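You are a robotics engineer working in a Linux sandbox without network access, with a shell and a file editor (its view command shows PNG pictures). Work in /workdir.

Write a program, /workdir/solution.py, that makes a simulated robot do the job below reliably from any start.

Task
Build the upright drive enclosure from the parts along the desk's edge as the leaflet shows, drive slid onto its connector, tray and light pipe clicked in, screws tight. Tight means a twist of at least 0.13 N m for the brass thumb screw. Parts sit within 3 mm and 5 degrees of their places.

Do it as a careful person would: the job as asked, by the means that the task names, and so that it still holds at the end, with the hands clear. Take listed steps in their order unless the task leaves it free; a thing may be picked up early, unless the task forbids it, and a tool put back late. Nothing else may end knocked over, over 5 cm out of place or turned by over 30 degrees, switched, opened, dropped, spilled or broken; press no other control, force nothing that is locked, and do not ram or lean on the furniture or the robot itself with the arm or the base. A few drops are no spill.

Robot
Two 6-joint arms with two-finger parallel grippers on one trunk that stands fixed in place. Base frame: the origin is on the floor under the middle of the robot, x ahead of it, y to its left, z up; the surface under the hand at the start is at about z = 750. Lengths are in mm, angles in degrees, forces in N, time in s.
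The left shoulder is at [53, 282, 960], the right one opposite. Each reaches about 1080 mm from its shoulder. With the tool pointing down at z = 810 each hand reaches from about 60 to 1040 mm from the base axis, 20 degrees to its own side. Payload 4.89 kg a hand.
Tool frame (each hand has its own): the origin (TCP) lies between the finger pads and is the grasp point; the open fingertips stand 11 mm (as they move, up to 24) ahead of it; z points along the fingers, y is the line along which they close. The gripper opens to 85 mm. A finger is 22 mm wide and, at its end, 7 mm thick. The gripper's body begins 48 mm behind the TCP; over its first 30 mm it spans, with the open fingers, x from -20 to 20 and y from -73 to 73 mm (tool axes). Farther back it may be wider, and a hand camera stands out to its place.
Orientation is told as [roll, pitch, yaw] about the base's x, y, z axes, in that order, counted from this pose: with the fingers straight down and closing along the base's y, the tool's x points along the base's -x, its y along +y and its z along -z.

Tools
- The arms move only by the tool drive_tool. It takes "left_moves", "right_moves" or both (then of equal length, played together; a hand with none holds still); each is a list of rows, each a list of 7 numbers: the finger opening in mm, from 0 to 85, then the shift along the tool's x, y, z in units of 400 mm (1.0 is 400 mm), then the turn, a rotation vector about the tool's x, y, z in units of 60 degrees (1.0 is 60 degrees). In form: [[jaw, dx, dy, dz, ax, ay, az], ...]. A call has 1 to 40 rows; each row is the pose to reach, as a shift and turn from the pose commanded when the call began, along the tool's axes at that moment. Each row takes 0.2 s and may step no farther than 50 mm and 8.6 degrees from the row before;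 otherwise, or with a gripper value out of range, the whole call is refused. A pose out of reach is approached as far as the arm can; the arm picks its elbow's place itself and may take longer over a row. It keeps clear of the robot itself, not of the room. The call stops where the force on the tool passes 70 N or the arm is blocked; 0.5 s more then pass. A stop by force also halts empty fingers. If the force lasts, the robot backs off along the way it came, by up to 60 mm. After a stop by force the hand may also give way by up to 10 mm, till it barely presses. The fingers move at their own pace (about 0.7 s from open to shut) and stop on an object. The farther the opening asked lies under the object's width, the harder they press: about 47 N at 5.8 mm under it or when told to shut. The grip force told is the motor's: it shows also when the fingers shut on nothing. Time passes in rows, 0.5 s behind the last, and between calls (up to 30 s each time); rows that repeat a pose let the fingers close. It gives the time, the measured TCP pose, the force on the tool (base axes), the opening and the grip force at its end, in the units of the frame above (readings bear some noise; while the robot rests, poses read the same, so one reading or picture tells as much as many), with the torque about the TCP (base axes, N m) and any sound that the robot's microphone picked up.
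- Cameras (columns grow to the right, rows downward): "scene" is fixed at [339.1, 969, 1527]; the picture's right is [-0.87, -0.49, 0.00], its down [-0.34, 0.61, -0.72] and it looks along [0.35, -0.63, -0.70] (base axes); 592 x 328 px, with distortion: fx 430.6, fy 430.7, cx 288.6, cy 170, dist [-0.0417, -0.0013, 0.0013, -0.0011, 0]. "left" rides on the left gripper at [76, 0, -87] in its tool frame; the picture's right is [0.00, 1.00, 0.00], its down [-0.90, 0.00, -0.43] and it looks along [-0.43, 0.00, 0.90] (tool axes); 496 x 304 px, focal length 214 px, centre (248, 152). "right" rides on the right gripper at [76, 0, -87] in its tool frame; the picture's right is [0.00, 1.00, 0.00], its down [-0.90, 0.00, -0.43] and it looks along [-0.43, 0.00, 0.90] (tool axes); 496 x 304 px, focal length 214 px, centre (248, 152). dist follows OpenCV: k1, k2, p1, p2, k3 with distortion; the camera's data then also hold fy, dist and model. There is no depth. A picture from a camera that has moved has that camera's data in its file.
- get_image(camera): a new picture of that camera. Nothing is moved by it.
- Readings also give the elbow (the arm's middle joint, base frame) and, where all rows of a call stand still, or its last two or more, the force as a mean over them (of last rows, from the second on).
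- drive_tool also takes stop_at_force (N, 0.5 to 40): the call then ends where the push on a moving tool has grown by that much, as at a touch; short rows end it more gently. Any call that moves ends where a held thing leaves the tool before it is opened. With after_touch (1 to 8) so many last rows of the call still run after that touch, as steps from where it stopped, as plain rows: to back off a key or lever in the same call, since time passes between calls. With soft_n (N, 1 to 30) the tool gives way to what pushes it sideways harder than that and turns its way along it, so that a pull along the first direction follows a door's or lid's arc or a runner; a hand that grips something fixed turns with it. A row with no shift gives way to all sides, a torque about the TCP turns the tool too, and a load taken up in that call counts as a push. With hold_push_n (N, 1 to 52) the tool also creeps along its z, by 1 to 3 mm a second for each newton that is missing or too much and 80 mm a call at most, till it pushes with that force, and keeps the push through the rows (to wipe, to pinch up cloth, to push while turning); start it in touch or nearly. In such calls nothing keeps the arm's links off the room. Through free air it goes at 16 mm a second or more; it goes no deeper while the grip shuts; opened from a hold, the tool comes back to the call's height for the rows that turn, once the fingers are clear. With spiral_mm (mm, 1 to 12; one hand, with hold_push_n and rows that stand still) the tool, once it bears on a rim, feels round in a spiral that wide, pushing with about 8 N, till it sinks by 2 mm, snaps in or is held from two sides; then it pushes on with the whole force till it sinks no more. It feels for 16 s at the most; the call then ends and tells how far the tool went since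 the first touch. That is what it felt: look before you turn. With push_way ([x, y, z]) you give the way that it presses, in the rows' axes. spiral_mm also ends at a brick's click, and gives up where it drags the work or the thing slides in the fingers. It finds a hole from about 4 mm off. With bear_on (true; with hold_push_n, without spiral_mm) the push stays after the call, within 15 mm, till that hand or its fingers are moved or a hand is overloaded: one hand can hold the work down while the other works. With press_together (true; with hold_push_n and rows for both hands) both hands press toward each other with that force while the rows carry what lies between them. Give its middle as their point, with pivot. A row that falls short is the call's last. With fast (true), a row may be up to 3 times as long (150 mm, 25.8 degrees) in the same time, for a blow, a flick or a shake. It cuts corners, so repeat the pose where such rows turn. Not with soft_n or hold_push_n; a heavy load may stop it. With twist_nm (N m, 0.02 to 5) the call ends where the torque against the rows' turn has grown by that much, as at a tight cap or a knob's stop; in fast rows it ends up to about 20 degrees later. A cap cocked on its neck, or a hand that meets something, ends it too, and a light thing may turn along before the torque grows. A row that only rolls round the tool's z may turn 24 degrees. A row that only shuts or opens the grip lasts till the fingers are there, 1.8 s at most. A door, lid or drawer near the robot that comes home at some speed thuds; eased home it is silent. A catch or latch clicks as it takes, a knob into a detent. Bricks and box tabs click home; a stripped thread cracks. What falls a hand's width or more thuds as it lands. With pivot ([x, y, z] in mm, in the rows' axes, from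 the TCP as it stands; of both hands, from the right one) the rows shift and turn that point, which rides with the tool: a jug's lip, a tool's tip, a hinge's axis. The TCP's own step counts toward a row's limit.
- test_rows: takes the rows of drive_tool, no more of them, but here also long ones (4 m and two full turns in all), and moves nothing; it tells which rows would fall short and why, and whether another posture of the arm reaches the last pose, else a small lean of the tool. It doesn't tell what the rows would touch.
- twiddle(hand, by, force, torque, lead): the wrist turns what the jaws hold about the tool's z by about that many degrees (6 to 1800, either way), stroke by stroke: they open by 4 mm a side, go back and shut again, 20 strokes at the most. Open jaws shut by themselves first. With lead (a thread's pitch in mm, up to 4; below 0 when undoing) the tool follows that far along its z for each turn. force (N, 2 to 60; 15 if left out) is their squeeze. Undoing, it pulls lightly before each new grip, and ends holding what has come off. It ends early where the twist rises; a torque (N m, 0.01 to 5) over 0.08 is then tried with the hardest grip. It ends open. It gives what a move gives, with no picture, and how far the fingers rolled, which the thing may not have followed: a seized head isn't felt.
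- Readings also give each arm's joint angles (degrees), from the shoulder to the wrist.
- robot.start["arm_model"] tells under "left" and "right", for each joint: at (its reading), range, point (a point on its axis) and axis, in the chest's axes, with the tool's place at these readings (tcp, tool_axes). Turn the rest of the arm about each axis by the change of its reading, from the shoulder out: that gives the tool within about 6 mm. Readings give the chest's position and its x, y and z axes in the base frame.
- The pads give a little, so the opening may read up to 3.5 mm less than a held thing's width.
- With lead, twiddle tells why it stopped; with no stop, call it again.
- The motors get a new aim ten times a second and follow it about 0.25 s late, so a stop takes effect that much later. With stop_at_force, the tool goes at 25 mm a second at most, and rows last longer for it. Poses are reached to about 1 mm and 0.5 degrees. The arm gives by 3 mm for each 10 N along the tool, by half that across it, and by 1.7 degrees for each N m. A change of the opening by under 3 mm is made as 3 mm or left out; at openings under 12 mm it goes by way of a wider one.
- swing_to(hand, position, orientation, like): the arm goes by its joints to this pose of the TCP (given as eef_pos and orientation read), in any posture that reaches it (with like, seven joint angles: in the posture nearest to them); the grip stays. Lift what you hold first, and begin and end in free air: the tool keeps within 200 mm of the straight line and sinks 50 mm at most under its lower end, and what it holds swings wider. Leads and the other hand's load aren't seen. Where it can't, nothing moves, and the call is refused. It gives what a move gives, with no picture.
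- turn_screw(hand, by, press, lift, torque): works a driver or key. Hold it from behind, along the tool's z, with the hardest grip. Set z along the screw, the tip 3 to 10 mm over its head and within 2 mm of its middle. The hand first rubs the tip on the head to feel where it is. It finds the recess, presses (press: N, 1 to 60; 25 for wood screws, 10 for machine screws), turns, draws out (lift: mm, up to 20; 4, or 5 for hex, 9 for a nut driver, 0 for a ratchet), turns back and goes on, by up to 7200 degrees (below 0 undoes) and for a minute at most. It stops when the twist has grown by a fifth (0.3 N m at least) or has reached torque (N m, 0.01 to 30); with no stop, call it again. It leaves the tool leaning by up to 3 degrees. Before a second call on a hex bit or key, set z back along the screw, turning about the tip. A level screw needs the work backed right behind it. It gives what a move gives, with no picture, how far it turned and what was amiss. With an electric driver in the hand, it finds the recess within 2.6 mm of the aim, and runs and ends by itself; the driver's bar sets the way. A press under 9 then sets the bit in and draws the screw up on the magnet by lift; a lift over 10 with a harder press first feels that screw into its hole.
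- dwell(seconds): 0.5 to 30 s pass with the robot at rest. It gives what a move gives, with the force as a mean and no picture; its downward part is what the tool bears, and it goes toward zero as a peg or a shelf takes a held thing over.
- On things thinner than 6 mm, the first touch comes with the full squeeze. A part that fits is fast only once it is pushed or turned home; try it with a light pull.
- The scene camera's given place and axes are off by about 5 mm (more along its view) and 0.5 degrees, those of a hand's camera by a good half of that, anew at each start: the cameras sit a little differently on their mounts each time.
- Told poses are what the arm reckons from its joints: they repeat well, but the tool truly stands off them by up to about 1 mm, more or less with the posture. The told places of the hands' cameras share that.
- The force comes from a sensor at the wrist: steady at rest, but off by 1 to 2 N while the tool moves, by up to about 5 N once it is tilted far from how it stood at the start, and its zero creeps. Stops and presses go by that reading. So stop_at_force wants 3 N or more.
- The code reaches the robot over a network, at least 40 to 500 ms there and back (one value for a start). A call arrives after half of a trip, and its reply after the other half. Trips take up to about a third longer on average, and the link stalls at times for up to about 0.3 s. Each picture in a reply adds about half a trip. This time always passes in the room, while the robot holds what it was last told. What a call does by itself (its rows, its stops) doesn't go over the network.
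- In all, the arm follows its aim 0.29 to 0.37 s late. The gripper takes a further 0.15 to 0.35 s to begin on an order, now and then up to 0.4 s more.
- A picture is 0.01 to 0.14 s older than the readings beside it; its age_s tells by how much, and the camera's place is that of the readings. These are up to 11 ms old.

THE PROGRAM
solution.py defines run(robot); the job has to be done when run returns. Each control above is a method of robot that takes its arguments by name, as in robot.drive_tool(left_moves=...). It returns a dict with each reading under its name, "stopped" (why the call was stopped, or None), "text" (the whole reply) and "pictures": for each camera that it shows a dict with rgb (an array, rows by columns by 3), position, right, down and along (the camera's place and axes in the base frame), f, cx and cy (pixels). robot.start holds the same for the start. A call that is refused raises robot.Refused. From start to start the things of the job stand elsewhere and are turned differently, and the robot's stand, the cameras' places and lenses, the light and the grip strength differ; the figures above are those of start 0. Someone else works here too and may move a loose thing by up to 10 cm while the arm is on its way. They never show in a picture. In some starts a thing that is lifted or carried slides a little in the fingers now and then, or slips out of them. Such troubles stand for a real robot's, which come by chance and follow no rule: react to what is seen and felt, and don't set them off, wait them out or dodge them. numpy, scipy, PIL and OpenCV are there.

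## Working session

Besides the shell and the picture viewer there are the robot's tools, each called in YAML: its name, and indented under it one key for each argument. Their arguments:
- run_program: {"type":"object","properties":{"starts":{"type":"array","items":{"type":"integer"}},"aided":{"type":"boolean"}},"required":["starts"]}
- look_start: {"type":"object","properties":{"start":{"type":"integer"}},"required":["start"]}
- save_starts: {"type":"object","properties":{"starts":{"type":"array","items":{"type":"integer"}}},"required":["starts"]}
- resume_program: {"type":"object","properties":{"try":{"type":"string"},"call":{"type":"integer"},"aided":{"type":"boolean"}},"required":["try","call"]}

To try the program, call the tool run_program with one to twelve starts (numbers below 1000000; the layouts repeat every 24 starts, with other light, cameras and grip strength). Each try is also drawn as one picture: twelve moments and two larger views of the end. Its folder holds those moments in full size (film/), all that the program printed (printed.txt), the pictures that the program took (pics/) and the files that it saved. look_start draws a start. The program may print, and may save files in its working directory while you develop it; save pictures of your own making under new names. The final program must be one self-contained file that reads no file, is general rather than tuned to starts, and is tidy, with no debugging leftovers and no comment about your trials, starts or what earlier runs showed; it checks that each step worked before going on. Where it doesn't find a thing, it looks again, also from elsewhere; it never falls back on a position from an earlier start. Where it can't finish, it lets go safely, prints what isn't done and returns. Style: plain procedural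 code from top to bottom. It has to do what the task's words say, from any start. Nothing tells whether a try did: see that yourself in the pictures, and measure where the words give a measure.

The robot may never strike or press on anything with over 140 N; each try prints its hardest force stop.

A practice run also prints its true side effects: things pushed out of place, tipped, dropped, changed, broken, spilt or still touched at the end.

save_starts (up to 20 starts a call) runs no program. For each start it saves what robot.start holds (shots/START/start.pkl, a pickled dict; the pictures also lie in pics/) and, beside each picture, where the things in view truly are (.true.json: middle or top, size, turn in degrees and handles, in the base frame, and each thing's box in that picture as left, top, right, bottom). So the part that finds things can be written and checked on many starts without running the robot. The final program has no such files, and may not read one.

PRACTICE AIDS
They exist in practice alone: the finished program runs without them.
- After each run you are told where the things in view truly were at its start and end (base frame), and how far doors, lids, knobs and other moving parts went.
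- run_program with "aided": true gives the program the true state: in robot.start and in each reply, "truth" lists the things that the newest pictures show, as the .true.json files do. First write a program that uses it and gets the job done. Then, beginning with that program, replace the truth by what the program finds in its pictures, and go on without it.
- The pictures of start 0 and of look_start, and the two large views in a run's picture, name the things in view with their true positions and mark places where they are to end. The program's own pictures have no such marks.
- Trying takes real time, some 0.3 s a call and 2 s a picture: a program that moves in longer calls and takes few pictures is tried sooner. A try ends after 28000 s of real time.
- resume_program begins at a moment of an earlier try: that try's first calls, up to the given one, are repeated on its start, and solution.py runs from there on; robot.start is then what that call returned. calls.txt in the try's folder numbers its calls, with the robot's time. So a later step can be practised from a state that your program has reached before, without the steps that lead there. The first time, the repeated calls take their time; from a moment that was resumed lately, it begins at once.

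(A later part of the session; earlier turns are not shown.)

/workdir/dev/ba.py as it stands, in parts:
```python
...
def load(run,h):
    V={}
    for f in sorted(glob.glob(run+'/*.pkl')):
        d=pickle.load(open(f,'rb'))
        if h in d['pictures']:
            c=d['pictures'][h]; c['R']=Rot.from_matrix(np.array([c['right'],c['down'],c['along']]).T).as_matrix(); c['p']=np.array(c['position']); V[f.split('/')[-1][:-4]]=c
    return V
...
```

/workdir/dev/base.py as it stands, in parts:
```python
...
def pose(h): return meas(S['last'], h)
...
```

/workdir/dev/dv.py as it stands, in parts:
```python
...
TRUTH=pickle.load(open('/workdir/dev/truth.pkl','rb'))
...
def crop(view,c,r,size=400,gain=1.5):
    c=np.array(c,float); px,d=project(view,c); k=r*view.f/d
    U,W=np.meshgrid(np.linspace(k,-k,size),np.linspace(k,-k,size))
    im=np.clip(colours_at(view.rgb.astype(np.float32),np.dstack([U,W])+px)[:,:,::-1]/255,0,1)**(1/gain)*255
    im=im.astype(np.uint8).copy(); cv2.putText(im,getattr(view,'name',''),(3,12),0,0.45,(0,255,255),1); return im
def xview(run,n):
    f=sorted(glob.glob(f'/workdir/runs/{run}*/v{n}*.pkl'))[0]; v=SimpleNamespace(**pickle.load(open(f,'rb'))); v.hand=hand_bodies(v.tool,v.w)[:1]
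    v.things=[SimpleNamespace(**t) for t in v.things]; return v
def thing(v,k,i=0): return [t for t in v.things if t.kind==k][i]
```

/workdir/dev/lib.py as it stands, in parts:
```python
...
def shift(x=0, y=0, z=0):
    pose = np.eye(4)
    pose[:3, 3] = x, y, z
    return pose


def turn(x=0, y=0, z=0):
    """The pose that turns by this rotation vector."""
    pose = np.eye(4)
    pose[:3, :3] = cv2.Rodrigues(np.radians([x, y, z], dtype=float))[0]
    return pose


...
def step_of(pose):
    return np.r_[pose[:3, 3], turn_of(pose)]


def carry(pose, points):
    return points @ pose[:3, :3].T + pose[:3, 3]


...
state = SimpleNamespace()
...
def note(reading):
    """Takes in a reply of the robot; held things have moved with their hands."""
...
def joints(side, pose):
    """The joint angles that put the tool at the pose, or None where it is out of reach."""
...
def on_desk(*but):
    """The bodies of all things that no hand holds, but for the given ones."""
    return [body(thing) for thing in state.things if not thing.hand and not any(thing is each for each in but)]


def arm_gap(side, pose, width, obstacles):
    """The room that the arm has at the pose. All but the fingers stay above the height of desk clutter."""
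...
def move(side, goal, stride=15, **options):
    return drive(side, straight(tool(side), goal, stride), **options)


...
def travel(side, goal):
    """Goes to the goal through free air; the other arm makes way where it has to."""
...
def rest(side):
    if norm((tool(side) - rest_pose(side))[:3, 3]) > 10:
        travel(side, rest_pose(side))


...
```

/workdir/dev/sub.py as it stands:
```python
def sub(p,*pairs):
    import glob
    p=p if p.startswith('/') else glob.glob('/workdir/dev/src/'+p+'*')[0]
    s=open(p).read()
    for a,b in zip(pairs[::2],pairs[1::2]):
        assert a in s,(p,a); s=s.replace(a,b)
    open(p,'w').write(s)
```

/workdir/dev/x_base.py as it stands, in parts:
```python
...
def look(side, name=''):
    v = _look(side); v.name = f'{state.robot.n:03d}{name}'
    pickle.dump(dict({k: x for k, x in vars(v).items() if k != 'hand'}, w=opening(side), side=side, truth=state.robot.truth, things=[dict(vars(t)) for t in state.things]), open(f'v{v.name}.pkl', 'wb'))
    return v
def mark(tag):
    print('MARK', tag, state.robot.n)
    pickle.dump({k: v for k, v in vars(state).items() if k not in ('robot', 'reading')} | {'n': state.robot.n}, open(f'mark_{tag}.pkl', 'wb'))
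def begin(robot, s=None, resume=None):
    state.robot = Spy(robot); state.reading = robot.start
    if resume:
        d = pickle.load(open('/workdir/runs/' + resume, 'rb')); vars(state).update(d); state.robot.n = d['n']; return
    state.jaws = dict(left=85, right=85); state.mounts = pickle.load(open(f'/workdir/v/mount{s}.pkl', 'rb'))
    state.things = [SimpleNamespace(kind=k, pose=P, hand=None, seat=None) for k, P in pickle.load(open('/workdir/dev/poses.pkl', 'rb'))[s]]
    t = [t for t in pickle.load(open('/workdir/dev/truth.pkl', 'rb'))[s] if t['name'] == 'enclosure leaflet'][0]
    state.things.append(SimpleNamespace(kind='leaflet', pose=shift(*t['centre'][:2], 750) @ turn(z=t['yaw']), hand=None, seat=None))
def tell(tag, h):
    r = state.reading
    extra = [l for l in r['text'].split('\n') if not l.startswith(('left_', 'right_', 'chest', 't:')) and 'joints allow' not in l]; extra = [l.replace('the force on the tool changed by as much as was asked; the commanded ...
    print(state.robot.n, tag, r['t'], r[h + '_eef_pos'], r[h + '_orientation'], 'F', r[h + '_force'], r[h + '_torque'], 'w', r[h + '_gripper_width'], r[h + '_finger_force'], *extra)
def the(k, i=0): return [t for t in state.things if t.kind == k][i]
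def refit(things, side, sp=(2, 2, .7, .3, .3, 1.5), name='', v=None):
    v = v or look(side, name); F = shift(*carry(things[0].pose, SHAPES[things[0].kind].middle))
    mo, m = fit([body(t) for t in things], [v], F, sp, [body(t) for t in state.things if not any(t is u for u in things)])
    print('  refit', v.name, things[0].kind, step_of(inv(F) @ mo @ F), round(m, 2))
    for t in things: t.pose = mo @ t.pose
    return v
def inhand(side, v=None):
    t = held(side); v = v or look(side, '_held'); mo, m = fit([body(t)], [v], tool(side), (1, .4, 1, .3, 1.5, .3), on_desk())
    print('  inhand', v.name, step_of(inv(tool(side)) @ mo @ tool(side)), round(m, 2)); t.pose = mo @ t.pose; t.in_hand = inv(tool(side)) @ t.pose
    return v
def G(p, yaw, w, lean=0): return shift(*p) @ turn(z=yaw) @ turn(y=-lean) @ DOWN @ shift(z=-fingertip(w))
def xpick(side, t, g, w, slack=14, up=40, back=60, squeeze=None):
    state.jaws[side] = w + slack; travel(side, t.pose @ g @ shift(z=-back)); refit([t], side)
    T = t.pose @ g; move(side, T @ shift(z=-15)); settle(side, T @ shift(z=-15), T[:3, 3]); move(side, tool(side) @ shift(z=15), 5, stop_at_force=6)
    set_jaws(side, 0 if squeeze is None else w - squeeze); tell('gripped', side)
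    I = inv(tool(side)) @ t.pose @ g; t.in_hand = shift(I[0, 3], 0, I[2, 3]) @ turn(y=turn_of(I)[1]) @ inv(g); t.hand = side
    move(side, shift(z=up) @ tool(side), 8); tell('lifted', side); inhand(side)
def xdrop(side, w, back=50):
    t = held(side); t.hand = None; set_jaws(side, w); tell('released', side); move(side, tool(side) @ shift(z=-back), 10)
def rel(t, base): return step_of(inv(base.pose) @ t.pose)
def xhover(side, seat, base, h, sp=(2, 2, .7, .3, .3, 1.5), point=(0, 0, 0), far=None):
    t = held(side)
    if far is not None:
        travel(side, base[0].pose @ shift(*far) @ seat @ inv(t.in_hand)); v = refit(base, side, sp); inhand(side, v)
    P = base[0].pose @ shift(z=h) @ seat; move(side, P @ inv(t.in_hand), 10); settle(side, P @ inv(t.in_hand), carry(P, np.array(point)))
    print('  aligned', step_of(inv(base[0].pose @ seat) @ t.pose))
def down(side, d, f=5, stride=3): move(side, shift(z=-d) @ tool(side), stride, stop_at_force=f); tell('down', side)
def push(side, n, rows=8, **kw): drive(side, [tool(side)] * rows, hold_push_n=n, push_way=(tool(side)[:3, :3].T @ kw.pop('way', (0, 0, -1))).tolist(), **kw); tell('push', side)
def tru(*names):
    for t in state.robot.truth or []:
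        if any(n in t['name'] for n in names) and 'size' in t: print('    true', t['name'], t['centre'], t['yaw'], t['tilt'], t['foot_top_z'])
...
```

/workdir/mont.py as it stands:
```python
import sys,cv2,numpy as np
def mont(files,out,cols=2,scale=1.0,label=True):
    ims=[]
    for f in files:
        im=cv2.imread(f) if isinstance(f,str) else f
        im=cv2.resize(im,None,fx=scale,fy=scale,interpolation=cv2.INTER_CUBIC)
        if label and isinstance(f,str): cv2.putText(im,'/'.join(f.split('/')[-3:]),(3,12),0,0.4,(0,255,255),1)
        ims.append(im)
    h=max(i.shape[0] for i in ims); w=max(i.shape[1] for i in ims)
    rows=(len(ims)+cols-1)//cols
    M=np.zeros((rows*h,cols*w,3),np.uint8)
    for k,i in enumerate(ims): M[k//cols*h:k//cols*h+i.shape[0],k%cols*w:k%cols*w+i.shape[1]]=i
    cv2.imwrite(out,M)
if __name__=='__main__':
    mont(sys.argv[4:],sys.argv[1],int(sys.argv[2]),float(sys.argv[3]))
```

View /workdir/runs/017_start18/film.png

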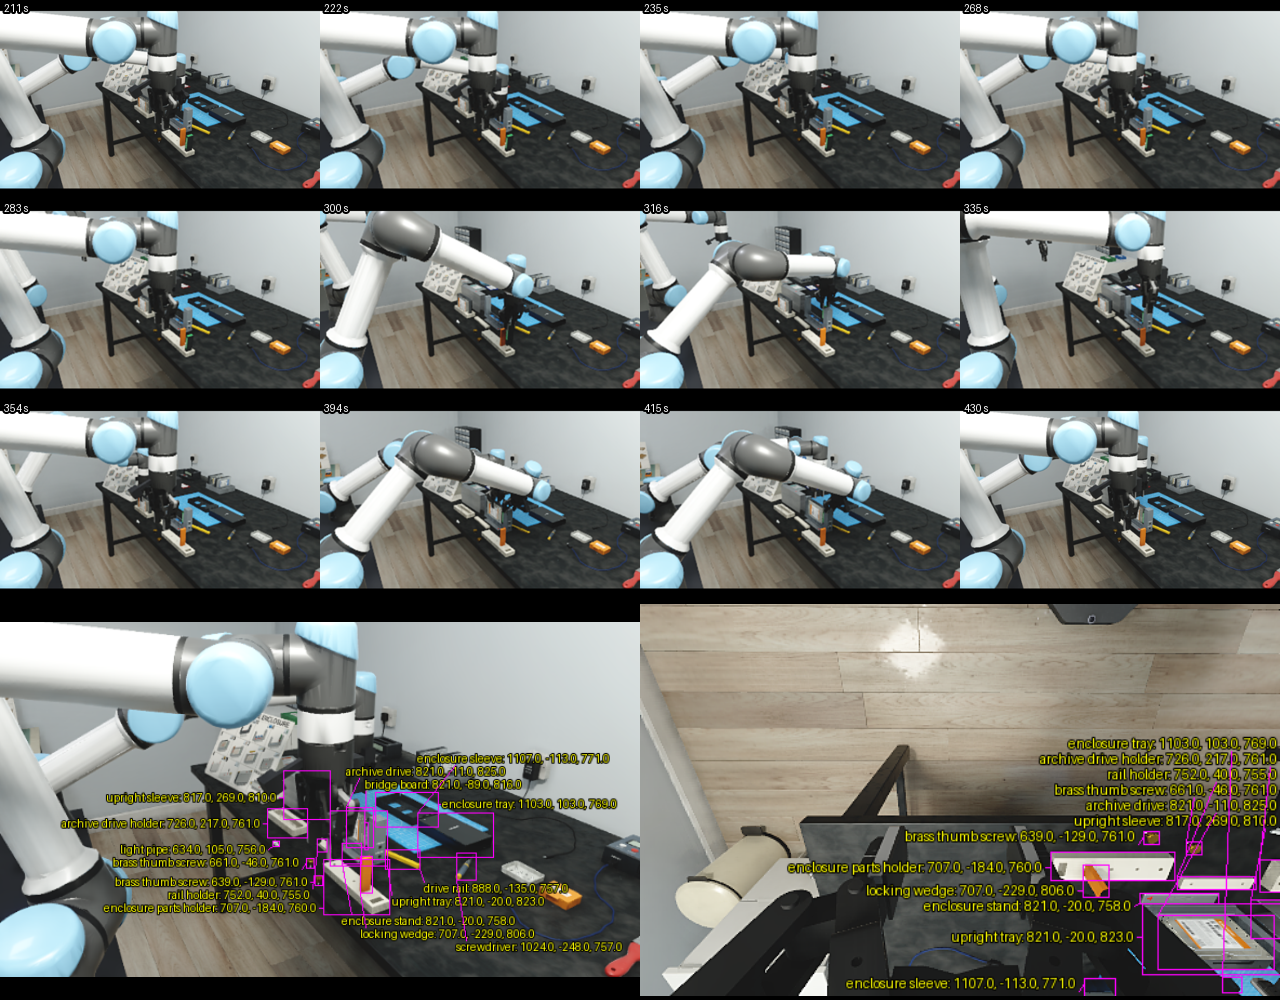

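```bash
cd /workdir; cat > /tmp/a.py <<'E'
from dv import *
d=pickle.load(open('/workdir/runs/017_start18/mark_drive.pkl','rb'))
for t in d['things']: print(t.kind, step_of(t.pose), t.pose[:3,2])
for t in TRUTH[18]: print({k:v for k,v in t.items() if k!='box'})
E
dev/py /tmp/a.py; cat dev/py dev/build.sh dev/sub.py
```

```text
stand [821.55 -20.43 749.15   0.04  -0.13 -90.2 ] [-0.  0.  1.]
pad [821.38 -60.42 763.19   0.04  -0.13 -90.2 ] [-0.  0.  1.]
pad [821.56 -10.42 763.14   0.04  -0.13 -90.2 ] [-0.  0.  1.]
board [821.26 -92.11 767.23   0.04  -0.13 -90.2 ] [-0.  0.  1.]
wedge [ 707.24 -229.32  753.22    0.09   -0.02  -89.94] [-0. -0.  1.]
rail [ 888.61 -135.32  752.51    1.39   -1.05  -74.04] [-0.03 -0.01  1.  ]
sleeve [816.91 268.89 750.48   0.     0.   -85.78] [-0. -0.  1.]
tray [821.53 -20.42 759.15   0.04  -0.13 -90.2 ] [-0.  0.  1.]
drive [821.82 -14.64 773.5    0.04  -0.43 -90.06] [-0.01  0.    1.  ]
screw [ 639.37 -129.46  760.73   -0.09   -0.43   -0.2 ] [-0.01  0.    1.  ]
screw [ 661.2   -46.1   759.69   -0.54    0.63 -107.  ] [ 0.01 -0.    1.  ]
pipe [634.14 107.3  756.51 -71.13  67.97  71.29] [-0.05  1.    0.  ]
drive holder [729.16 217.3  750.33  -0.1    0.03 -86.86] [0. 0. 1.]
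rail holder [751.83  40.36 749.44  -0.08   0.26 -89.94] [ 0. -0.  1.]
pad [821.74  41.58 763.09   0.04  -0.13 -90.2 ] [-0.  0.  1.]
parts holder [ 707.11 -184.2   748.91    0.14    0.33  -90.3 ] [ 0.   -0.01  1.  ]
leaflet [776. 632. 750.   0.   0. -80.] [0. 0. 1.]
{'name': 'enclosure stand', 'centre': [833.0, 37.0, 758.0], 'size': [150.0, 84.0, 17.0], 'yaw': -97.0, 'tilt': 0, 'foot_top_z': [750.0, 767.0]}
{'name': 'damper pad', 'centre': [694.0, -2.0, 755.0], 'size': [24.0, 24.0, 10.0], 'yaw': -76.0, 'tilt': 0, 'foot_top_z': [750.0, 760.0]}
{'name': 'damper pad', 'centre': [642.0, 259.0, 755.0], 'size': [24.0, 24.0, 10.0], 'yaw': 35.0, 'tilt': 0, 'foot_top_z': [750.0, 760.0]}
{'name': 'bridge board', 'centre': [707.0, -275.0, 802.0], 'size': [30.0, 96.0, 21.0], 'yaw': 0.0, 'tilt': 87, 'foot_top_z': [754.0, 851.0]}
{'name': 'locking wedge', 'centre': [707.0, -229.0, 806.0], 'size': [11.0, 24.0, 104.0], 'yaw': -90.0, 'tilt': 0, 'foot_top_z': [754.0, 858.0]}
{'name': 'drive rail', 'centre': [888.0, -135.0, 757.0], 'size': [124.0, 12.0, 14.0], 'yaw': -74.0, 'tilt': 0, 'foot_top_z': [750.0, 764.0]}
{'name': 'upright sleeve', 'centre': [817.0, 269.0, 810.0], 'size': [226.0, 40.0, 120.0], 'yaw': -86.0, 'tilt': 0, 'foot_top_z': [750.0, 870.0]}
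{'name': 'upright tray', 'centre': [807.0, -230.0, 813.0], 'size': [226.0, 41.0, 126.0], 'yaw': 81.0, 'tilt': 0, 'foot_top_z': [750.0, 876.0]}
{'name': 'archive drive', 'centre': [729.0, 217.0, 805.0], 'size': [26.0, 102.0, 147.0], 'yaw': 3.0, 'tilt': 90, 'foot_top_z': [754.0, 856.0]}
{'name': 'brass thumb screw', 'centre': [683.0, 4.0, 771.0], 'size': [20.0, 20.0, 23.0], 'yaw': -113.0, 'tilt': 0, 'foot_top_z': [760.0, 783.0]}
{'name': 'brass thumb screw', 'centre': [661.0, -46.0, 761.0], 'size': [20.0, 20.0, 23.0], 'yaw': -107.0, 'tilt': 0, 'foot_top_z': [750.0, 773.0]}
{'name': 'light pipe', 'centre': [634.0, 105.0, 756.0], 'size': [13.0, 13.0, 26.0], 'yaw': -89.0, 'tilt': 90, 'foot_top_z': [750.0, 763.0]}
{'name': 'enclosure leaflet', 'centre': [776.0, 632.0, 883.0], 'size': [420.0, 193.0, 265.0], 'yaw': -80.0, 'tilt': 0, 'foot_top_z': [750.0, 1015.0]}
{'name': 'archive drive holder', 'centre': [729.0, 217.0, 761.0], 'size': [164.0, 60.0, 22.0], 'yaw': -87.0, 'tilt': 0, 'foot_top_z': [750.0, 772.0]}
{'name': 'hard drive', 'centre': [985.0, 525.0, 763.0], 'size': [147.0, 102.0, 26.0], 'yaw': -86.0, 'tilt': 0, 'foot_top_z': [750.0, 776.0]}
{'name': 'rail holder', 'centre': [752.0, 40.0, 755.0], 'size': [140.0, 24.0, 10.0], 'yaw': -90.0, 'tilt': 0, 'foot_top_z': [750.0, 760.0]}
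{'name': 'enclosure tray', 'centre': [1103.0, 103.0, 769.0], 'size': [189.0, 106.0, 31.0], 'yaw': -89.0, 'tilt': 0, 'foot_top_z': [753.0, 784.0]}
{'name': 'cutting mat', 'centre': [1099.0, 101.0, 751.0], 'size': [449.0, 300.0, 3.0], 'yaw': -90.0, 'tilt': 0, 'foot_top_z': [750.0, 753.0]}
{'name': 'damper pad', 'centre': [875.0, 219.0, 755.0], 'size': [24.0, 24.0, 10.0], 'yaw': -84.0, 'tilt': 0, 'foot_top_z': [750.0, 760.0]}
{'name': 'enclosure parts holder', 'centre': [707.0, -184.0, 760.0], 'size': [220.0, 50.0, 20.0], 'yaw': -90.0, 'tilt': 0, 'foot_top_z': [750.0, 770.0]}
{'name': 'square usb plug', 'centre': [996.0, -381.0, 756.0], 'size': [13.0, 12.0, 41.0], 'yaw': 160.0, 'tilt': 90, 'foot_top_z': [750.0, 762.0]}
{'name': 'screwdriver', 'centre': [1024.0, -248.0, 757.0], 'size': [152.0, 15.0, 15.0], 'yaw': -153.0, 'tilt': 15, 'foot_top_z': [748.0, 767.0]}
{'name': 'screw dish', 'centre': [1120.0, -350.0, 756.0], 'size': [90.0, 64.0, 13.0], 'yaw': -90.0, 'tilt': 0, 'foot_top_z': [750.0, 763.0]}
{'name': 'usb cord', 'centre': [1099.0, -518.0, 754.0], 'corners': [[1332.0, -450.0, 770.0], [989.0, -401.0, 756.0], [964.0, -557.0, 752.0], [1332.0, -450.0, 770.0]], 'top_z': 770.0}
{'name': 'screw box lid', 'centre': [1108.0, -465.0, 769.0], 'handles': [[1077.0, -465.0, 769.0]], 'moves': 'turns', 'axis': [0.0, 1.0, 0.0], 'pivot': [1139.0, -465.0, 768.0], 'now': -0.0, 'shut_open': [0.0, 150.0]}
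{'name': 'paint brush', 'centre': [1070.0, -675.0, 758.0], 'size': [220.0, 51.0, 17.0], 'yaw': 2.0, 'tilt': 0, 'foot_top_z': [750.0, 767.0], 'handles': [[1006.0, -677.0, 758.0]]}
{'name': 'enclosure sleeve', 'centre': [1107.0, -113.0, 771.0], 'size': [190.0, 110.0, 36.0], 'yaw': -88.0, 'tilt': 0, 'foot_top_z': [753.0, 789.0]}
#!/bin/bash
cd /workdir; PYTHONDONTWRITEBYTECODE=1 PYTHONPATH=$PYTHONPATH:/workdir/dev exec python3 "$@"
#!/bin/bash
# build.sh [extra files] -> dev/lib.py (sources only) and solution.py (sources + extras)
cd /workdir; cat dev/src/*.py > dev/lib.py; cat dev/src/*.py "$@" > solution.py
def sub(p,*pairs):
    import glob
    p=p if p.startswith('/') else glob.glob('/workdir/dev/src/'+p+'*')[0]
    s=open(p).read()
    for a,b in zip(pairs[::2],pairs[1::2]):
        assert a in s,(p,a); s=s.replace(a,b)
    open(p,'w').write(s)
```

```bash
cd /workdir
cat > dev/x5.py <<'E'
def run(robot):
    begin(robot, resume='017_start18/mark_drive.pkl'); R, L = 'right', 'left'
    stand, tray, d = the('stand'), the('tray'), the('drive'); base = [tray, stand, the('board'), d] + [the('pad', i) for i in range(3)]
    d.pose = tray.pose @ shift(-9, 0, 14)
    rest(L); w = the('wedge')
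    xpick(R, w, G((6, 0, 90), 0, 24), 24, up=60)
    seat = shift(-88.8, 0, 8)
    travel(R, tray.pose @ shift(0, -60, 130) @ seat @ inv(w.in_hand)); v = refit(base, R); inhand(R, v)
    xhover(R, seat, base, 123); v = refit(base, R); xhover(R, seat, base, 122)
    down(R, 103, 6, 5); print(rel(w, tray)); xdrop(R, 40, 50); w.pose = tray.pose @ seat
    v = refit(base, R); refit([w], R, (1, 1.5, 3, 1, 1, 2), v=v); print(rel(w, tray)); tru('wedge', 'upright tray'); base.append(w); mark('wedge')
    r = the('rail'); xpick(R, r, G((0, 0, 1), 0, 12), 12, up=160)
    seat = shift(-14.7, 6.6, 115.6)
    travel(R, tray.pose @ shift(0, -40, 60) @ seat @ inv(r.in_hand)); v = refit(base, R); inhand(R, v); refit([d], R, (.5, .5, .3, .5, .1, .3), v=v)
    xhover(R, seat, base, 25); v = refit(base, R); inhand(R, v); xhover(R, seat, base, 8); mark('rail_over')
    down(R, 12, 5, 2); print(rel(r, tray)); look(R); tru('drive rail', 'archive drive')
    push(R, 15, 10, spiral_mm=3); print(rel(r, tray)); look(R); tru('drive rail', 'archive drive')
    push(R, 1, 4); xdrop(R, 30, 50);  v = refit(base, R); refit([r], R, (1.5, 1.5, 1.5, 2, 2, 2), v=v); print(rel(r, tray)); tru('drive rail', 'archive drive'); mark('rail')
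E
dev/build.sh dev/x_base.py dev/x5.py
```

```text
(no output)
```

resume_program:
  try: "017_start18"
  call: 229
  aided: true

```text
start 18: the program crashed; ended at 490 s after 32 calls; force stops 0; side effects: none; picture: runs/018_start18/film.png
truly, at the start (base frame, mm): enclosure stand middle [833.0, 37.0, 758.0], turned -97.0 degrees; damper pad middle [694.0, -2.0, 755.0], turned -76.0 degrees; damper pad middle [642.0, 259.0, 755.0], turned 35.0 degrees; bridge board middle [707.0, -275.0, 802.0], turned 0.0 degrees; locking wedge middle [707.0, -229.0, 806.0], turned -90.0 degrees; drive rail middle [888.0, -135.0, 757.0], turned -74.0 degrees; upright sleeve middle [817.0, 269.0, 810.0], turned -86.0 degrees; upright tray middle [807.0, -230.0, 813.0], turned 81.0 degrees; archive drive middle [729.0, 217.0, 805.0], turned 3.0 degrees; brass thumb screw middle [683.0, 4.0, 771.0], turned -113.0 degrees; brass thumb screw middle [661.0, -46.0, 761.0], turned -107.0 degrees; light pipe middle [634.0, 105.0, 756.0], turned -89.0 degrees; archive drive holder middle [729.0, 217.0, 761.0], turned -87.0 degrees; enclosure leaflet middle [776.0, 632.0, 883.0], turned -80.0 degrees; enclosure parts holder middle [707.0, -184.0, 760.0], turned -90.0 degrees; hard drive middle [985.0, 525.0, 763.0], turned -86.0 degrees
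truly, at the end (base frame, mm): enclosure stand middle [821.0, -20.0, 758.0], turned -90.0 degrees; bridge board middle [821.0, -89.0, 816.0], turned 0.0 degrees; locking wedge middle [877.0, 74.0, 783.0], turned -84.0 degrees; drive rail middle [888.0, -135.0, 757.0], turned -74.0 degrees; upright sleeve middle [817.0, 269.0, 810.0], turned -86.0 degrees; upright tray middle [821.0, -20.0, 823.0], turned -90.0 degrees; archive drive middle [821.0, -11.0, 825.0], turned 0.0 degrees; brass thumb screw middle [639.0, -129.0, 761.0], turned -113.0 degrees; brass thumb screw middle [661.0, -46.0, 761.0], turned -107.0 degrees; light pipe middle [634.0, 105.0, 756.0], turned -89.0 degrees; rail holder middle [752.0, 40.0, 755.0], turned -90.0 degrees; archive drive holder middle [726.0, 217.0, 761.0], turned -87.0 degrees; enclosure parts holder middle [707.0, -184.0, 760.0], turned -90.0 degrees; enclosure tray middle [1103.0, 103.0, 769.0], turned -89.0 degrees; cutting mat middle [1099.0, 101.0, 751.0], turned -90.0 degrees; enclosure sleeve middle [1107.0, -113.0, 771.0], turned -88.0 degrees
  refit 233 wedge [ 0.17 -0.43 -0.05  0.   -0.02 -0.  ] 0.81
240 gripped 460.3 [707.6, -235.9, 867.3] [0.0, 0.0, -90.2] F [-0.5, -0.6, -0.2] [0.08, -0.12, 0.02] w 24.1 46.0
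241 lifted 462.6 [706.7, -235.4, 928.0] [0.0, 0.0, -90.2] F [-0.3, -0.6, -0.9] [0.06, -0.05, 0.01] w 24.1 46.5
  inhand 242_held [-0.18 -0.05  0.18  0.12 -0.54 -0.01] 0.77
  refit 244 tray [ 0.07 -0.09 -0.04 -0.04  0.27 -0.22] 0.69
  inhand 244 [-0.27  0.04  0.03  0.02  0.12 -0.01] 0.66
  aligned [  3.14 -16.87 121.22   1.43   0.53   0.23]
  refit 251 tray [ 0.37 -0.11 -0.41 -0.08 -0.25  0.08] 0.73
  aligned [  3.28 -12.13 120.49   1.48   1.11   0.13]
258 down 486.1 [806.7, 59.6, 937.0] [1.6, 1.7, -90.1] F [-0.8, 4.7, -1.5] [0.11, -0.02, 0.0] w 24.1 46.9 stopped in row 15 (right hand): force
[-88.33 -12.75  64.45   1.38   1.51   0.23]
259 released 488.0 [807.1, 58.2, 937.0] [1.4, 1.3, -90.7] F [0.0, 0.1, -1.0] [-0.04, 0.0, 0.02] w 39.4 0.0
  refit 261 tray [ 0.1  -0.03  0.14  0.02 -0.05  0.14] 0.65
  refit 261 wedge [ 0.1   0.04  0.28 -0.01  0.09  0.25] 0.37
[-88.85   0.1    8.09  -0.14  -0.03   0.11]
    true locking wedge [877.0, 74.0, 783.0] -84.0 114 [750.0, 815.0]
    true upright tray [821.0, -20.0, 823.0] -90.0 0 [760.0, 886.0]
MARK wedge 261
Traceback (most recent call last):
  File "solution.py", line 643, in run
    r = the('rail'); xpick(R, r, G((0, 0, 1), 0, 12), 12, up=160)
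                     ~~~~~^^^^^^^^^^^^^^^^^^^^^^^^^^^^^^^^^^^^^^^
  File "solution.py", line 611, in xpick
    state.jaws[side] = w + slack; travel(side, t.pose @ g @ shift(z=-back)); refit([t], side)
                                  ~~~~~~^^^^^^^^^^^^^^^^^^^^^^^^^^^^^^^^^^^
  File "solution.py", line 548, in travel
    raise Setback(f'the {side} arm has no free way')
<run_path>.Setback: the right arm has no free way
```

```bash
cd /workdir; dev/py - <<'E'
from sub import sub
sub('/workdir/dev/x_base.py',"    P = base[0].pose @ shift(z=h) @ seat; move(","    P = base[0].pose @ shift(z=h) @ seat; assert joints(side, P @ inv(t.in_hand)) is not None; move(")
sub('/workdir/dev/x5.py',"G((6, 0, 90), 0, 24)","G((0, 0, 92), 0, 24, -22)","shift(0, -60, 130)","shift(0, -70, 130)","down(R, 103, 6, 5)","down(R, 88, 6, 5)","G((0, 0, 1), 0, 12), 12, up=160)","g, 12, up=160)","r = the('rail'); ","r = the('rail'); g = G((25, 0, 2), 0, 12, -12); ")
from dv import *
d=pickle.load(open('/workdir/runs/017_start18/mark_drive.pkl','rb')); vars(state).update(d)
exec(open('/workdir/dev/x_base.py').read())
r=the('rail'); tray=the('tray')
for yaw in 0,180:
  for x in 0,20,40,50:
    print(yaw,x,[round(arm_gap('right',r.pose@G((x,0,2),yaw,12,l),26,on_desk(r)),1) for l in (-20,-10,0,10,20)])
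for h in 123,: print(joints('right',tray.pose@shift(-89,0,8+h)@G((0,0,92),0,24,-22)))
E
```

```text
0 0 [np.float64(1.2), np.float64(3.3), np.float64(-4.3), np.float64(-17.4), np.float64(-13.0)]
0 20 [np.float64(1.2), np.float64(7.3), np.float64(1.2), np.float64(-3.4), np.float64(-16.3)]
0 40 [np.float64(1.2), np.float64(9.2), np.float64(5.9), np.float64(2.2), np.float64(-1.9)]
0 50 [np.float64(1.2), np.float64(10.7), np.float64(7.0), np.float64(4.9), np.float64(0.8)]
180 0 [np.float64(-11.3), np.float64(-17.4), np.float64(-4.3), np.float64(3.9), np.float64(1.2)]
180 20 [np.float64(-16.3), np.float64(-3.0), np.float64(11.1), 12, np.float64(1.2)]
180 40 [np.float64(-0.9), np.float64(10.3), 12, 12, np.float64(1.2)]
180 50 [np.float64(1.2), 12, 12, 12, np.float64(1.2)]
[ 18.09  56.21  30.88  94.4   69.25 109.6 ]
```

```bash
cd /workdir; sed -i 's/G((25, 0, 2), 0, 12, -12)/G((10, 0, 2), 180, 12, 10)/' dev/x5.py; dev/build.sh dev/x_base.py dev/x5.py
```

```text
(no output)
```

resume_program:
  try: "017_start18"
  call: 229
  aided: true

```text
start 18: the program ran to its end; ended at 537 s after 55 calls; force stops 0; side effects: none; picture: runs/019_start18/film.png
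truly, at the start (base frame, mm): enclosure stand middle [833.0, 37.0, 758.0], turned -97.0 degrees; damper pad middle [694.0, -2.0, 755.0], turned -76.0 degrees; damper pad middle [642.0, 259.0, 755.0], turned 35.0 degrees; bridge board middle [707.0, -275.0, 802.0], turned 0.0 degrees; locking wedge middle [707.0, -229.0, 806.0], turned -90.0 degrees; drive rail middle [888.0, -135.0, 757.0], turned -74.0 degrees; upright sleeve middle [817.0, 269.0, 810.0], turned -86.0 degrees; upright tray middle [807.0, -230.0, 813.0], turned 81.0 degrees; archive drive middle [729.0, 217.0, 805.0], turned 3.0 degrees; brass thumb screw middle [683.0, 4.0, 771.0], turned -113.0 degrees; brass thumb screw middle [661.0, -46.0, 761.0], turned -107.0 degrees; light pipe middle [634.0, 105.0, 756.0], turned -89.0 degrees; archive drive holder middle [729.0, 217.0, 761.0], turned -87.0 degrees; enclosure leaflet middle [776.0, 632.0, 883.0], turned -80.0 degrees; enclosure parts holder middle [707.0, -184.0, 760.0], turned -90.0 degrees; hard drive middle [985.0, 525.0, 763.0], turned -86.0 degrees
truly, at the end (base frame, mm): enclosure stand middle [821.0, -20.0, 758.0], turned -90.0 degrees; bridge board middle [821.0, -88.0, 816.0], turned 0.0 degrees; locking wedge middle [821.0, 69.0, 820.0], turned -90.0 degrees; drive rail middle [829.0, -4.0, 879.0], turned -90.0 degrees; upright sleeve middle [817.0, 269.0, 810.0], turned -86.0 degrees; upright tray middle [821.0, -20.0, 823.0], turned -90.0 degrees; archive drive middle [821.0, -10.0, 825.0], turned 0.0 degrees; brass thumb screw middle [639.0, -129.0, 761.0], turned -113.0 degrees; brass thumb screw middle [661.0, -46.0, 761.0], turned -107.0 degrees; light pipe middle [634.0, 105.0, 756.0], turned -89.0 degrees; rail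 holder middle [752.0, 40.0, 755.0], turned -90.0 degrees; enclosure parts holder middle [707.0, -184.0, 760.0], turned -90.0 degrees; archive drive holder middle [726.0, 217.0, 761.0], turned -87.0 degrees; black enclosure power switch middle [1113.0, 9.0, 770.0], turned to -12.0 degrees (shut -12.0, open 12.0); enclosure tray middle [1103.0, 103.0, 769.0], turned -89.0 degrees; enclosure sleeve middle [1107.0, -113.0, 771.0], turned -88.0 degrees
truly, parts that move: black enclosure power switch turns from -12 (shut) to 12 (open) degrees: -12 at the start, -12 to -12 on the way, -12 at the end
7] 0.83
[-89.01  -0.63   8.84   0.44   0.05   0.5 ]
    true locking wedge [821.0, 69.0, 820.0] -88.0 0 [768.0, 872.0]
    true upright tray [821.0, -20.0, 823.0] -90.0 0 [760.0, 886.0]
MARK wedge 255
  refit 257 rail [-0.27  0.98  0.09  0.03  0.01  0.03] 0.88
261 gripped 498.1 [891.8, -148.8, 778.0] [-1.5, -10.0, 106.4] F [-0.2, 0.5, 0.0] [-0.07, -0.05, 0.0] w 11.9 47.1
262 lifted 502.9 [891.5, -148.8, 938.1] [-1.5, -10.0, 106.4] F [-1.0, -0.3, -1.2] [0.07, -0.12, -0.03] w 11.9 46.9
  inhand 263_held [ 0.02 -0.09  0.22 -0.03 -0.19 -0.24] 0.84
  refit 265 tray [-0.47  0.7   0.88 -0.05  0.14  0.03] 0.59
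  inhand 265 [-0.01  0.04  0.32  0.   -0.11  0.06] 0.7
  refit 265 drive [ 0.01  0.06  0.06 -0.03  0.   -0.04] 0.65
  aligned [-0.29 -0.01 24.52 -0.11 -0.17  0.19]
  refit 270 tray [ 0.05 -0.32  0.16 -0.13 -0.21 -0.13] 0.68
  inhand 270 [-0.05 -0.04 -0.15 -0.    0.02 -0.02] 0.81
  aligned [-0.33 -0.51  8.34 -0.12  0.44 -0.09]
MARK rail_over 276
277 down 519.5 [827.1, -19.8, 903.4] [-0.1, -9.7, 89.4] F [-0.7, 0.3, 0.3] [-0.02, -0.11, -0.03] w 11.9 46.6 stopped in row 6 (right hand): force
[-14.81   5.83 118.06  -0.03   0.13  -0.11]
    true drive rail [827.0, -6.0, 882.0] -90.0 1 [875.0, 890.0]
    true archive drive [821.0, -11.0, 825.0] 0.0 90 [774.0, 876.0]
    true archive drive holder [726.0, 217.0, 761.0] -87.0 0 [750.0, 772.0]
279 push 531.4 [827.0, -17.3, 900.9] [0.4, -8.8, 89.5] F [-0.5, 0.9, 0.8] [-0.04, -0.22, -0.02] w 11.9 46.4 the right tool went since the first touch: [-0.4, 2.4, -2.3] stopped in row 10 (right hand): it sank and bears again, or is held from two sides; the commanded pose is now the measured one
[-16.91   5.44 115.34  -0.52  -0.76   0.07]
    true drive rail [827.0, -4.0, 880.0] -90.0 2 [871.0, 888.0]
    true archive drive [821.0, -10.0, 825.0] 0.0 90 [774.0, 876.0]
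    true archive drive holder [726.0, 217.0, 761.0] -87.0 0 [750.0, 772.0]
281 push 533.1 [827.1, -17.3, 900.8] [0.4, -8.8, 89.6] F [-0.2, 1.0, 1.8] [-0.1, -0.15, -0.03] w 11.9 46.7
282 released 535.1 [827.0, -17.5, 900.0] [0.4, -8.8, 89.6] F [-1.0, 0.3, 0.6] [-0.09, -0.11, -0.01] w 29.6 0.2
  refit 284 tray [ 0.16 -0.3   0.29 -0.09  0.07 -0.01] 0.7
  refit 284 rail [ 1.36 -0.92 -0.35  0.95  0.24 -0.01] 0.89
[-16.26   6.65 114.63  -0.7    0.28   0.18]
    true drive rail [829.0, -4.0, 879.0] -90.0 0 [872.0, 886.0]
    true archive drive [821.0, -10.0, 825.0] 0.0 90 [774.0, 876.0]
    true archive drive holder [726.0, 217.0, 761.0] -87.0 0 [750.0, 772.0]
MARK rail 284
```

```bash
cd /workdir; head -16 runs/019_start18/printed.txt; dev/py - <<'E'
from dv import *
ims=[]
for n in '255','270','278','284':
    v=xview('019',n); t=thing(v,'tray')
    ims.append(crop(v,carry(t.pose,np.array([-70 if n=='255' else 20,0,120])),60,500))
mont(ims,'v/a.png',2)
E
```

```text
  refit 233 wedge [ 0.4  -0.26  0.02  0.01  0.01  0.09] 0.77
237 gripped 456.7 [706.9, -238.9, 867.4] [0.1, 22.2, -89.9] F [1.1, -0.6, 0.5] [0.07, 0.13, 0.05] w 24.1 46.9
238 lifted 459.0 [706.7, -238.9, 926.8] [0.1, 22.1, -90.0] F [-1.4, -0.5, -1.2] [0.15, -0.2, -0.11] w 24.1 46.9
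  inhand 239_held [ 0.06 -0.05  0.23  0.02 -0.15  0.01] 0.68
  refit 241 tray [ 0.33  0.46 -0.04  0.04  0.18 -0.09] 0.67
  inhand 241 [ 0.    0.    0.15 -0.01 -0.1   0.  ] 0.67
  aligned [  0.1   -0.13 123.29  -0.13   0.31   0.26]
  refit 246 tray [ 0.18  0.08 -0.11  0.04  0.12  0.2 ] 0.62
  aligned [ -0.37   0.28 122.59   0.45  -0.03   0.07]
252 down 479.0 [821.8, 59.8, 915.7] [0.3, 22.3, -89.9] F [-0.4, -2.9, 0.5] [-0.04, -0.04, -0.05] w 24.1 47.1
[-88.84   0.28  42.17   0.45  -0.13   0.07]
253 released 481.0 [821.1, 60.3, 915.9] [0.3, 22.3, -89.9] F [-0.5, -0.4, 0.0] [0.09, -0.06, -0.03] w 39.4 0.0
  refit 255 tray [ 0.05 -0.32 -0.48  0.01 -0.24 -0.13] 0.73
  refit 255 wedge [-0.77 -0.16  0.39  0.06 -0.68  0.37] 0.83
[-89.01  -0.63   8.84   0.44   0.05   0.5 ]
    true locking wedge [821.0, 69.0, 820.0] -88.0 0 [768.0, 872.0]
```

View /workdir/v/a.png

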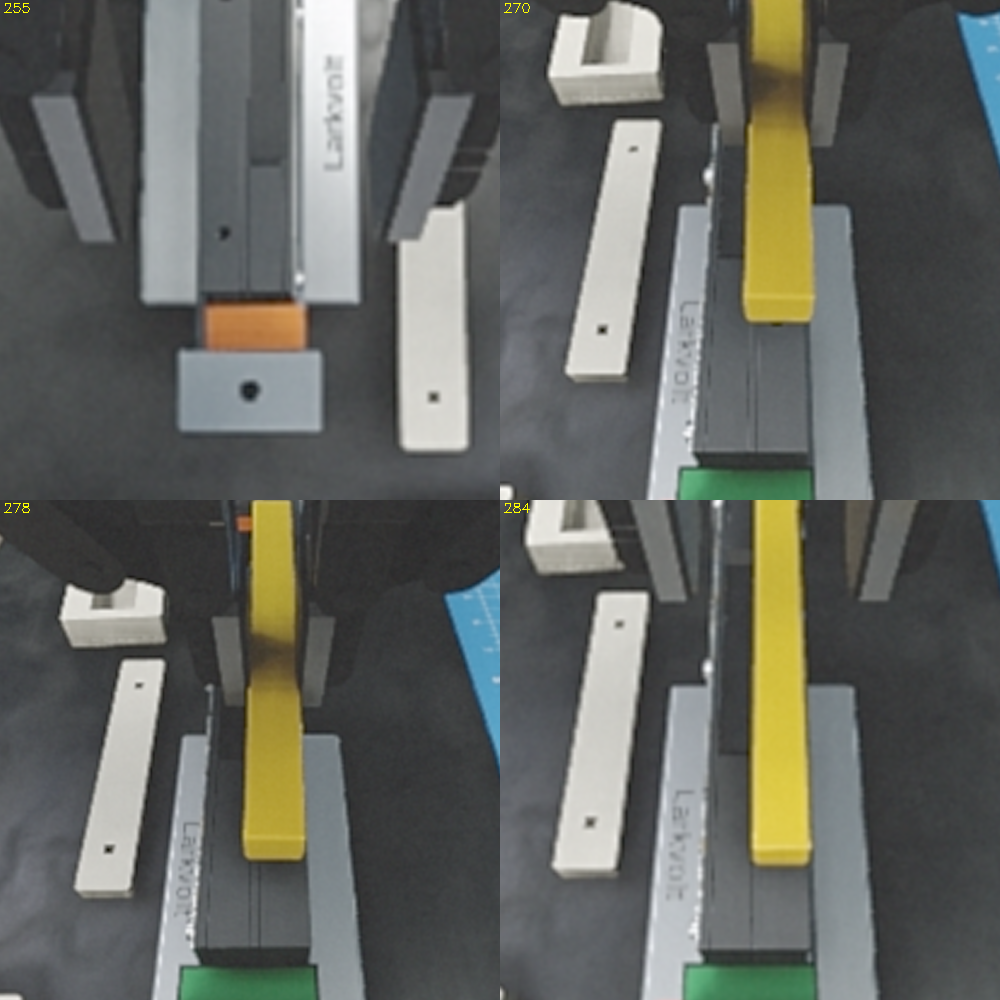

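```bash
ls -la /workdir/v/a.png; ls /workdir/runs | tail -3
```

```text
-rw-r--r-- 1 agent agent 1123058 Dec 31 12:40 /workdir/v/a.png
017_start18
018_start18
019_start18
```

```bash
cd /workdir
cat > dev/x6.py <<'E'
def run(robot):
    begin(robot, resume='019_start18/mark_rail.pkl'); R, L = 'right', 'left'
    stand, tray, d = the('stand'), the('tray'), the('drive'); base = [tray, stand, the('board'), d, the('wedge'), the('rail')] + [the('pad', i) for i in range(3)]
    rest(R); s = the('sleeve')
    xpick(L, s, G((0, 0, 100), 0, 40.5, 20), 40.5, up=60, back=70)
    seat = shift(0, 0, 8)
    travel(L, tray.pose @ shift(-20, -70, 135) @ seat @ inv(s.in_hand)); v = refit(base, L); inhand(L, v)
    xhover(L, seat, base, 124); look(L)
    down(L, 130, 6, 5); print(rel(s, tray)); tru('upright'); push(L, 10, 5); print(rel(s, tray)); push(L, 1, 4); xdrop(L, 56, 50); s.pose = tray.pose @ seat; base = [s] + base
    v = refit(base, L); tru('upright'); mark('sleeve'); rest(L)
    c = the('screw', 0); c.pose = shift(*c.pose[:3, 3]) @ turn(z=-90)
    xpick(R, c, G((0, 0, 2), 90, 20), 20, up=160)
    seat = shift(104, 0, 120)
    xhover(R, seat, base, 20, far=(0, 20, 50)); v = refit(base, R); inhand(R, v); xhover(R, seat, base, 14); mark('screw_over')
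    down(R, 14, 5, 2); print(rel(c, s)); look(R); tru('thumb', 'upright sl')
    push(R, 6, 6); print(rel(c, s)); look(R); tru('thumb'); mark('screw_in')
    for i in range(3):
        note(state.robot.twiddle(hand=R, by=1800, torque=0.2, lead=0.8)); tell('twiddle', R); look(R); tru('thumb', 'upright sl')
    c.hand = None; mark('screw1')
E
dev/build.sh dev/x_base.py dev/x6.py
```

```text
(no output)
```

resume_program:
  try: "019_start18"
  call: 284
  aided: true

```text
start 18: the program ran to its end; ended at 681 s after 61 calls; force stops 0; side effects: enc screw0 is still touched; picture: runs/020_start18/film.png
truly, at the start (base frame, mm): enclosure stand middle [833.0, 37.0, 758.0], turned -97.0 degrees; damper pad middle [694.0, -2.0, 755.0], turned -76.0 degrees; damper pad middle [642.0, 259.0, 755.0], turned 35.0 degrees; bridge board middle [707.0, -275.0, 802.0], turned 0.0 degrees; locking wedge middle [707.0, -229.0, 806.0], turned -90.0 degrees; drive rail middle [888.0, -135.0, 757.0], turned -74.0 degrees; upright sleeve middle [817.0, 269.0, 810.0], turned -86.0 degrees; upright tray middle [807.0, -230.0, 813.0], turned 81.0 degrees; archive drive middle [729.0, 217.0, 805.0], turned 3.0 degrees; brass thumb screw middle [683.0, 4.0, 771.0], turned -113.0 degrees; brass thumb screw middle [661.0, -46.0, 761.0], turned -107.0 degrees; light pipe middle [634.0, 105.0, 756.0], turned -89.0 degrees; archive drive holder middle [729.0, 217.0, 761.0], turned -87.0 degrees; enclosure leaflet middle [776.0, 632.0, 883.0], turned -80.0 degrees; enclosure parts holder middle [707.0, -184.0, 760.0], turned -90.0 degrees; hard drive middle [985.0, 525.0, 763.0], turned -86.0 degrees
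truly, at the end (base frame, mm): enclosure stand middle [821.0, -20.0, 758.0], turned -90.0 degrees; upright sleeve middle [821.0, -19.0, 829.0], turned -90.0 degrees; upright tray middle [821.0, -20.0, 823.0], turned -90.0 degrees; archive drive middle [821.0, -10.0, 825.0], turned 0.0 degrees; brass thumb screw middle [819.0, -121.0, 894.0], turned -2.0 degrees; brass thumb screw middle [661.0, -46.0, 761.0], turned -107.0 degrees; light pipe middle [634.0, 105.0, 756.0], turned -89.0 degrees; enclosure parts holder middle [707.0, -184.0, 760.0], turned -90.0 degrees; rail holder middle [752.0, 40.0, 755.0], turned -90.0 degrees; screwdriver middle [1024.0, -248.0, 757.0], turned -153.0 degrees; enclosure sleeve middle [1107.0, -113.0, 771.0], turned -88.0 degrees; square usb plug middle [996.0, -381.0, 756.0], turned 160.0 degrees; enclosure tray middle [1103.0, 103.0, 769.0], turned -89.0 degrees; archive drive holder middle [726.0, 217.0, 761.0], turned -87.0 degrees; cutting mat middle [1099.0, 101.0, 751.0], turned -90.0 degrees; screw dish middle [1120.0, -350.0, 756.0], turned -90.0 degrees
truly, parts that move: black enclosure power switch turns from -12 (shut) to 12 (open) degrees: -12 at the start, -12 to -12 on the way, -12 at the end
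-1.1, -0.2, -0.9] [0.0, -0.14, 0.02] w 19.7 46.8
322 lifted 626.5 [638.6, -128.8, 946.9] [0.2, 0.3, -0.2] F [-0.5, -0.4, -1.2] [0.04, -0.07, 0.0] w 19.7 46.9
  inhand 323_held [-0.41  0.07  0.61  0.   -0.71  0.  ] 0.72
  refit 325 sleeve [ 0.37  0.48  0.55 -0.11  0.08 -0.08] 0.75
  inhand 325 [-0.12  0.03  0.28  0.01 -0.06  0.  ] 0.63
  aligned [ 0.51  0.1  19.87 -0.16 -0.22 -0.27]
  refit 331 sleeve [ 0.05  0.08 -0.01  0.02 -0.03 -0.11] 0.72
  inhand 331 [-0.12  0.01  0.22  0.02 -0.13  0.  ] 0.68
  aligned [-0.14 -0.14 14.31  0.15  0.14 -0.16]
MARK screw_over 335
336 down 643.6 [819.5, -124.2, 926.3] [0.0, 1.1, -0.7] F [-0.9, -0.2, -0.3] [0.04, -0.17, 0.01] w 19.7 46.7 stopped in row 5 (right hand): force
[104.14  -0.33 130.01   0.15   0.14  -0.16]
    true upright sleeve [821.0, -20.0, 829.0] -90.0 0 [768.0, 889.0]
    true brass thumb screw [819.0, -124.0, 900.0] -113.0 1 [889.0, 912.0]
    true brass thumb screw [661.0, -46.0, 761.0] -107.0 0 [750.0, 773.0]
338 push 645.7 [820.5, -124.1, 923.7] [0.0, 1.0, -0.7] F [-1.2, -0.4, 5.5] [-0.01, -0.11, 0.02] w 19.7 46.6
[104.03   0.71 127.41   0.25   0.14  -0.16]
    true brass thumb screw [820.0, -124.0, 898.0] -113.0 1 [886.0, 910.0]
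    true brass thumb screw [661.0, -46.0, 761.0] -107.0 0 [750.0, 773.0]
MARK screw_in 339
340 twiddle 676.0 [822.5, -123.0, 931.7] [1.0, 1.0, 39.5] F [-1.2, 0.0, -0.4] [0.0, -0.14, 0.02] w 0.0 37.7 fingers rolled: 320.0 strokes: 3 stopped: the grip shut on nothing
    true upright sleeve [821.0, -19.0, 829.0] -90.0 0 [768.0, 889.0]
    true brass thumb screw [819.0, -121.0, 894.0] -2.0 24 [877.0, 910.0]
    true brass thumb screw [661.0, -46.0, 761.0] -107.0 0 [750.0, 773.0]
342 twiddle 678.5 [822.5, -123.0, 931.7] [1.0, 1.0, 39.5] F [-1.2, 0.0, -0.8] [0.01, -0.14, 0.01] w 0.0 37.8 fingers rolled: 0.0 strokes: 0 stopped: the jaws are shut, and hold nothing
    true upright sleeve [821.0, -19.0, 829.0] -90.0 0 [768.0, 889.0]
    true brass thumb screw [819.0, -121.0, 894.0] -2.0 24 [878.0, 910.0]
    true brass thumb screw [661.0, -46.0, 761.0] -107.0 0 [750.0, 773.0]
344 twiddle 680.9 [822.5, -123.0, 931.7] [1.0, 1.0, 39.5] F [-1.1, 0.2, -0.2] [-0.02, -0.13, 0.01] w 0.0 37.6 fingers rolled: 0.0 strokes: 0 stopped: the jaws are shut, and hold nothing
    true upright sleeve [821.0, -19.0, 829.0] -90.0 0 [768.0, 889.0]
    true brass thumb screw [819.0, -121.0, 894.0] -2.0 24 [878.0, 910.0]
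    true brass thumb screw [661.0, -46.0, 761.0] -107.0 0 [750.0, 773.0]
MARK screw1 345
```

```bash
cd /workdir; head -24 runs/020_start18/printed.txt; dev/py - <<'E'
from dv import *
ims=[]
for n in '331','337','339','341':
    v=xview('020',n); t=thing(v,'sleeve')
    ims.append(crop(v,carry(t.pose,np.array([104,0,128])),28,420))
mont(ims,'v/a.png',2)
E
```

```text
  refit 288 sleeve [-0.2  -0.47 -0.72  0.02  0.01  0.03] 0.82
294 gripped 566.0 [816.6, 275.9, 871.1] [-0.1, -20.2, -85.6] F [0.8, -0.6, 0.1] [0.05, 0.14, -0.03] w 40.5 46.3
295 lifted 568.3 [816.5, 275.2, 930.7] [-0.2, -20.2, -85.6] F [1.1, -1.1, -3.5] [0.12, 0.15, -0.03] w 40.5 46.5
  inhand 296_held [-0.53 -0.04  0.18  0.04 -0.15  0.08] 0.81
  refit 298 tray [-0.68 -0.4  -0.1   0.12  0.01  0.15] 0.75
  inhand 298 [ 0.04 -0.04  0.03  0.   -0.01 -0.03] 0.79
  aligned [ -0.25   0.05 124.45   0.03   0.28  -0.26]
305 down 585.6 [821.2, -13.2, 889.5] [0.1, -20.1, -90.3] F [1.1, -0.1, -2.1] [-0.08, 0.18, -0.02] w 40.5 46.8 stopped in row 27 (left hand): force
[ 0.73  0.17  8.38  0.03  0.08 -0.16]
    true upright sleeve [822.0, -20.0, 829.0] -90.0 0 [768.0, 889.0]
    true upright tray [821.0, -20.0, 823.0] -90.0 0 [760.0, 886.0]
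306 push 587.3 [820.9, -12.5, 889.3] [0.0, -20.1, -90.3] F [-0.3, -0.2, 6.3] [0.0, 0.28, 0.0] w 40.5 46.0
[ 0.03 -0.34  8.18 -0.07  0.08 -0.19]
307 push 588.9 [820.9, -12.5, 889.5] [0.1, -20.1, -90.3] F [1.0, -0.4, -2.5] [0.0, 0.15, -0.03] w 40.5 45.6
308 released 590.8 [820.9, -12.5, 889.5] [0.1, -20.1, -90.4] F [1.0, -0.7, -0.1] [0.04, 0.15, -0.03] w 56.1 0.1
  refit 310 sleeve [-0.04 -0.3  -0.07  0.03  0.01 -0.17] 0.85
    true upright sleeve [821.0, -20.0, 829.0] -90.0 0 [768.0, 889.0]
    true upright tray [821.0, -20.0, 823.0] -90.0 0 [760.0, 886.0]
MARK sleeve 310
  refit 314 screw [-0.23  0.14  0.03 -0.   -0.03 -0.01] 0.82
321 gripped 621.6 [639.2, -129.4, 787.4] [0.3, 0.3, -0.2] F [-1.1, -0.2, -0.9] [0.0, -0.14, 0.02] w 19.7 46.8
322 lifted 626.5 [638.6, -128.8, 946.9] [0.2, 0.3, -0.2] F [-0.5, -0.4, -1.2] [0.04, -0.07, 0.0] w 19.7 46.9
  inhand 323_held [-0.41  0.07  0.61  0.   -0.71  0.  ] 0.72
  refit 325 sleeve [ 0.37  0.48  0.55 -0.11  0.08 -0.08] 0.75
```

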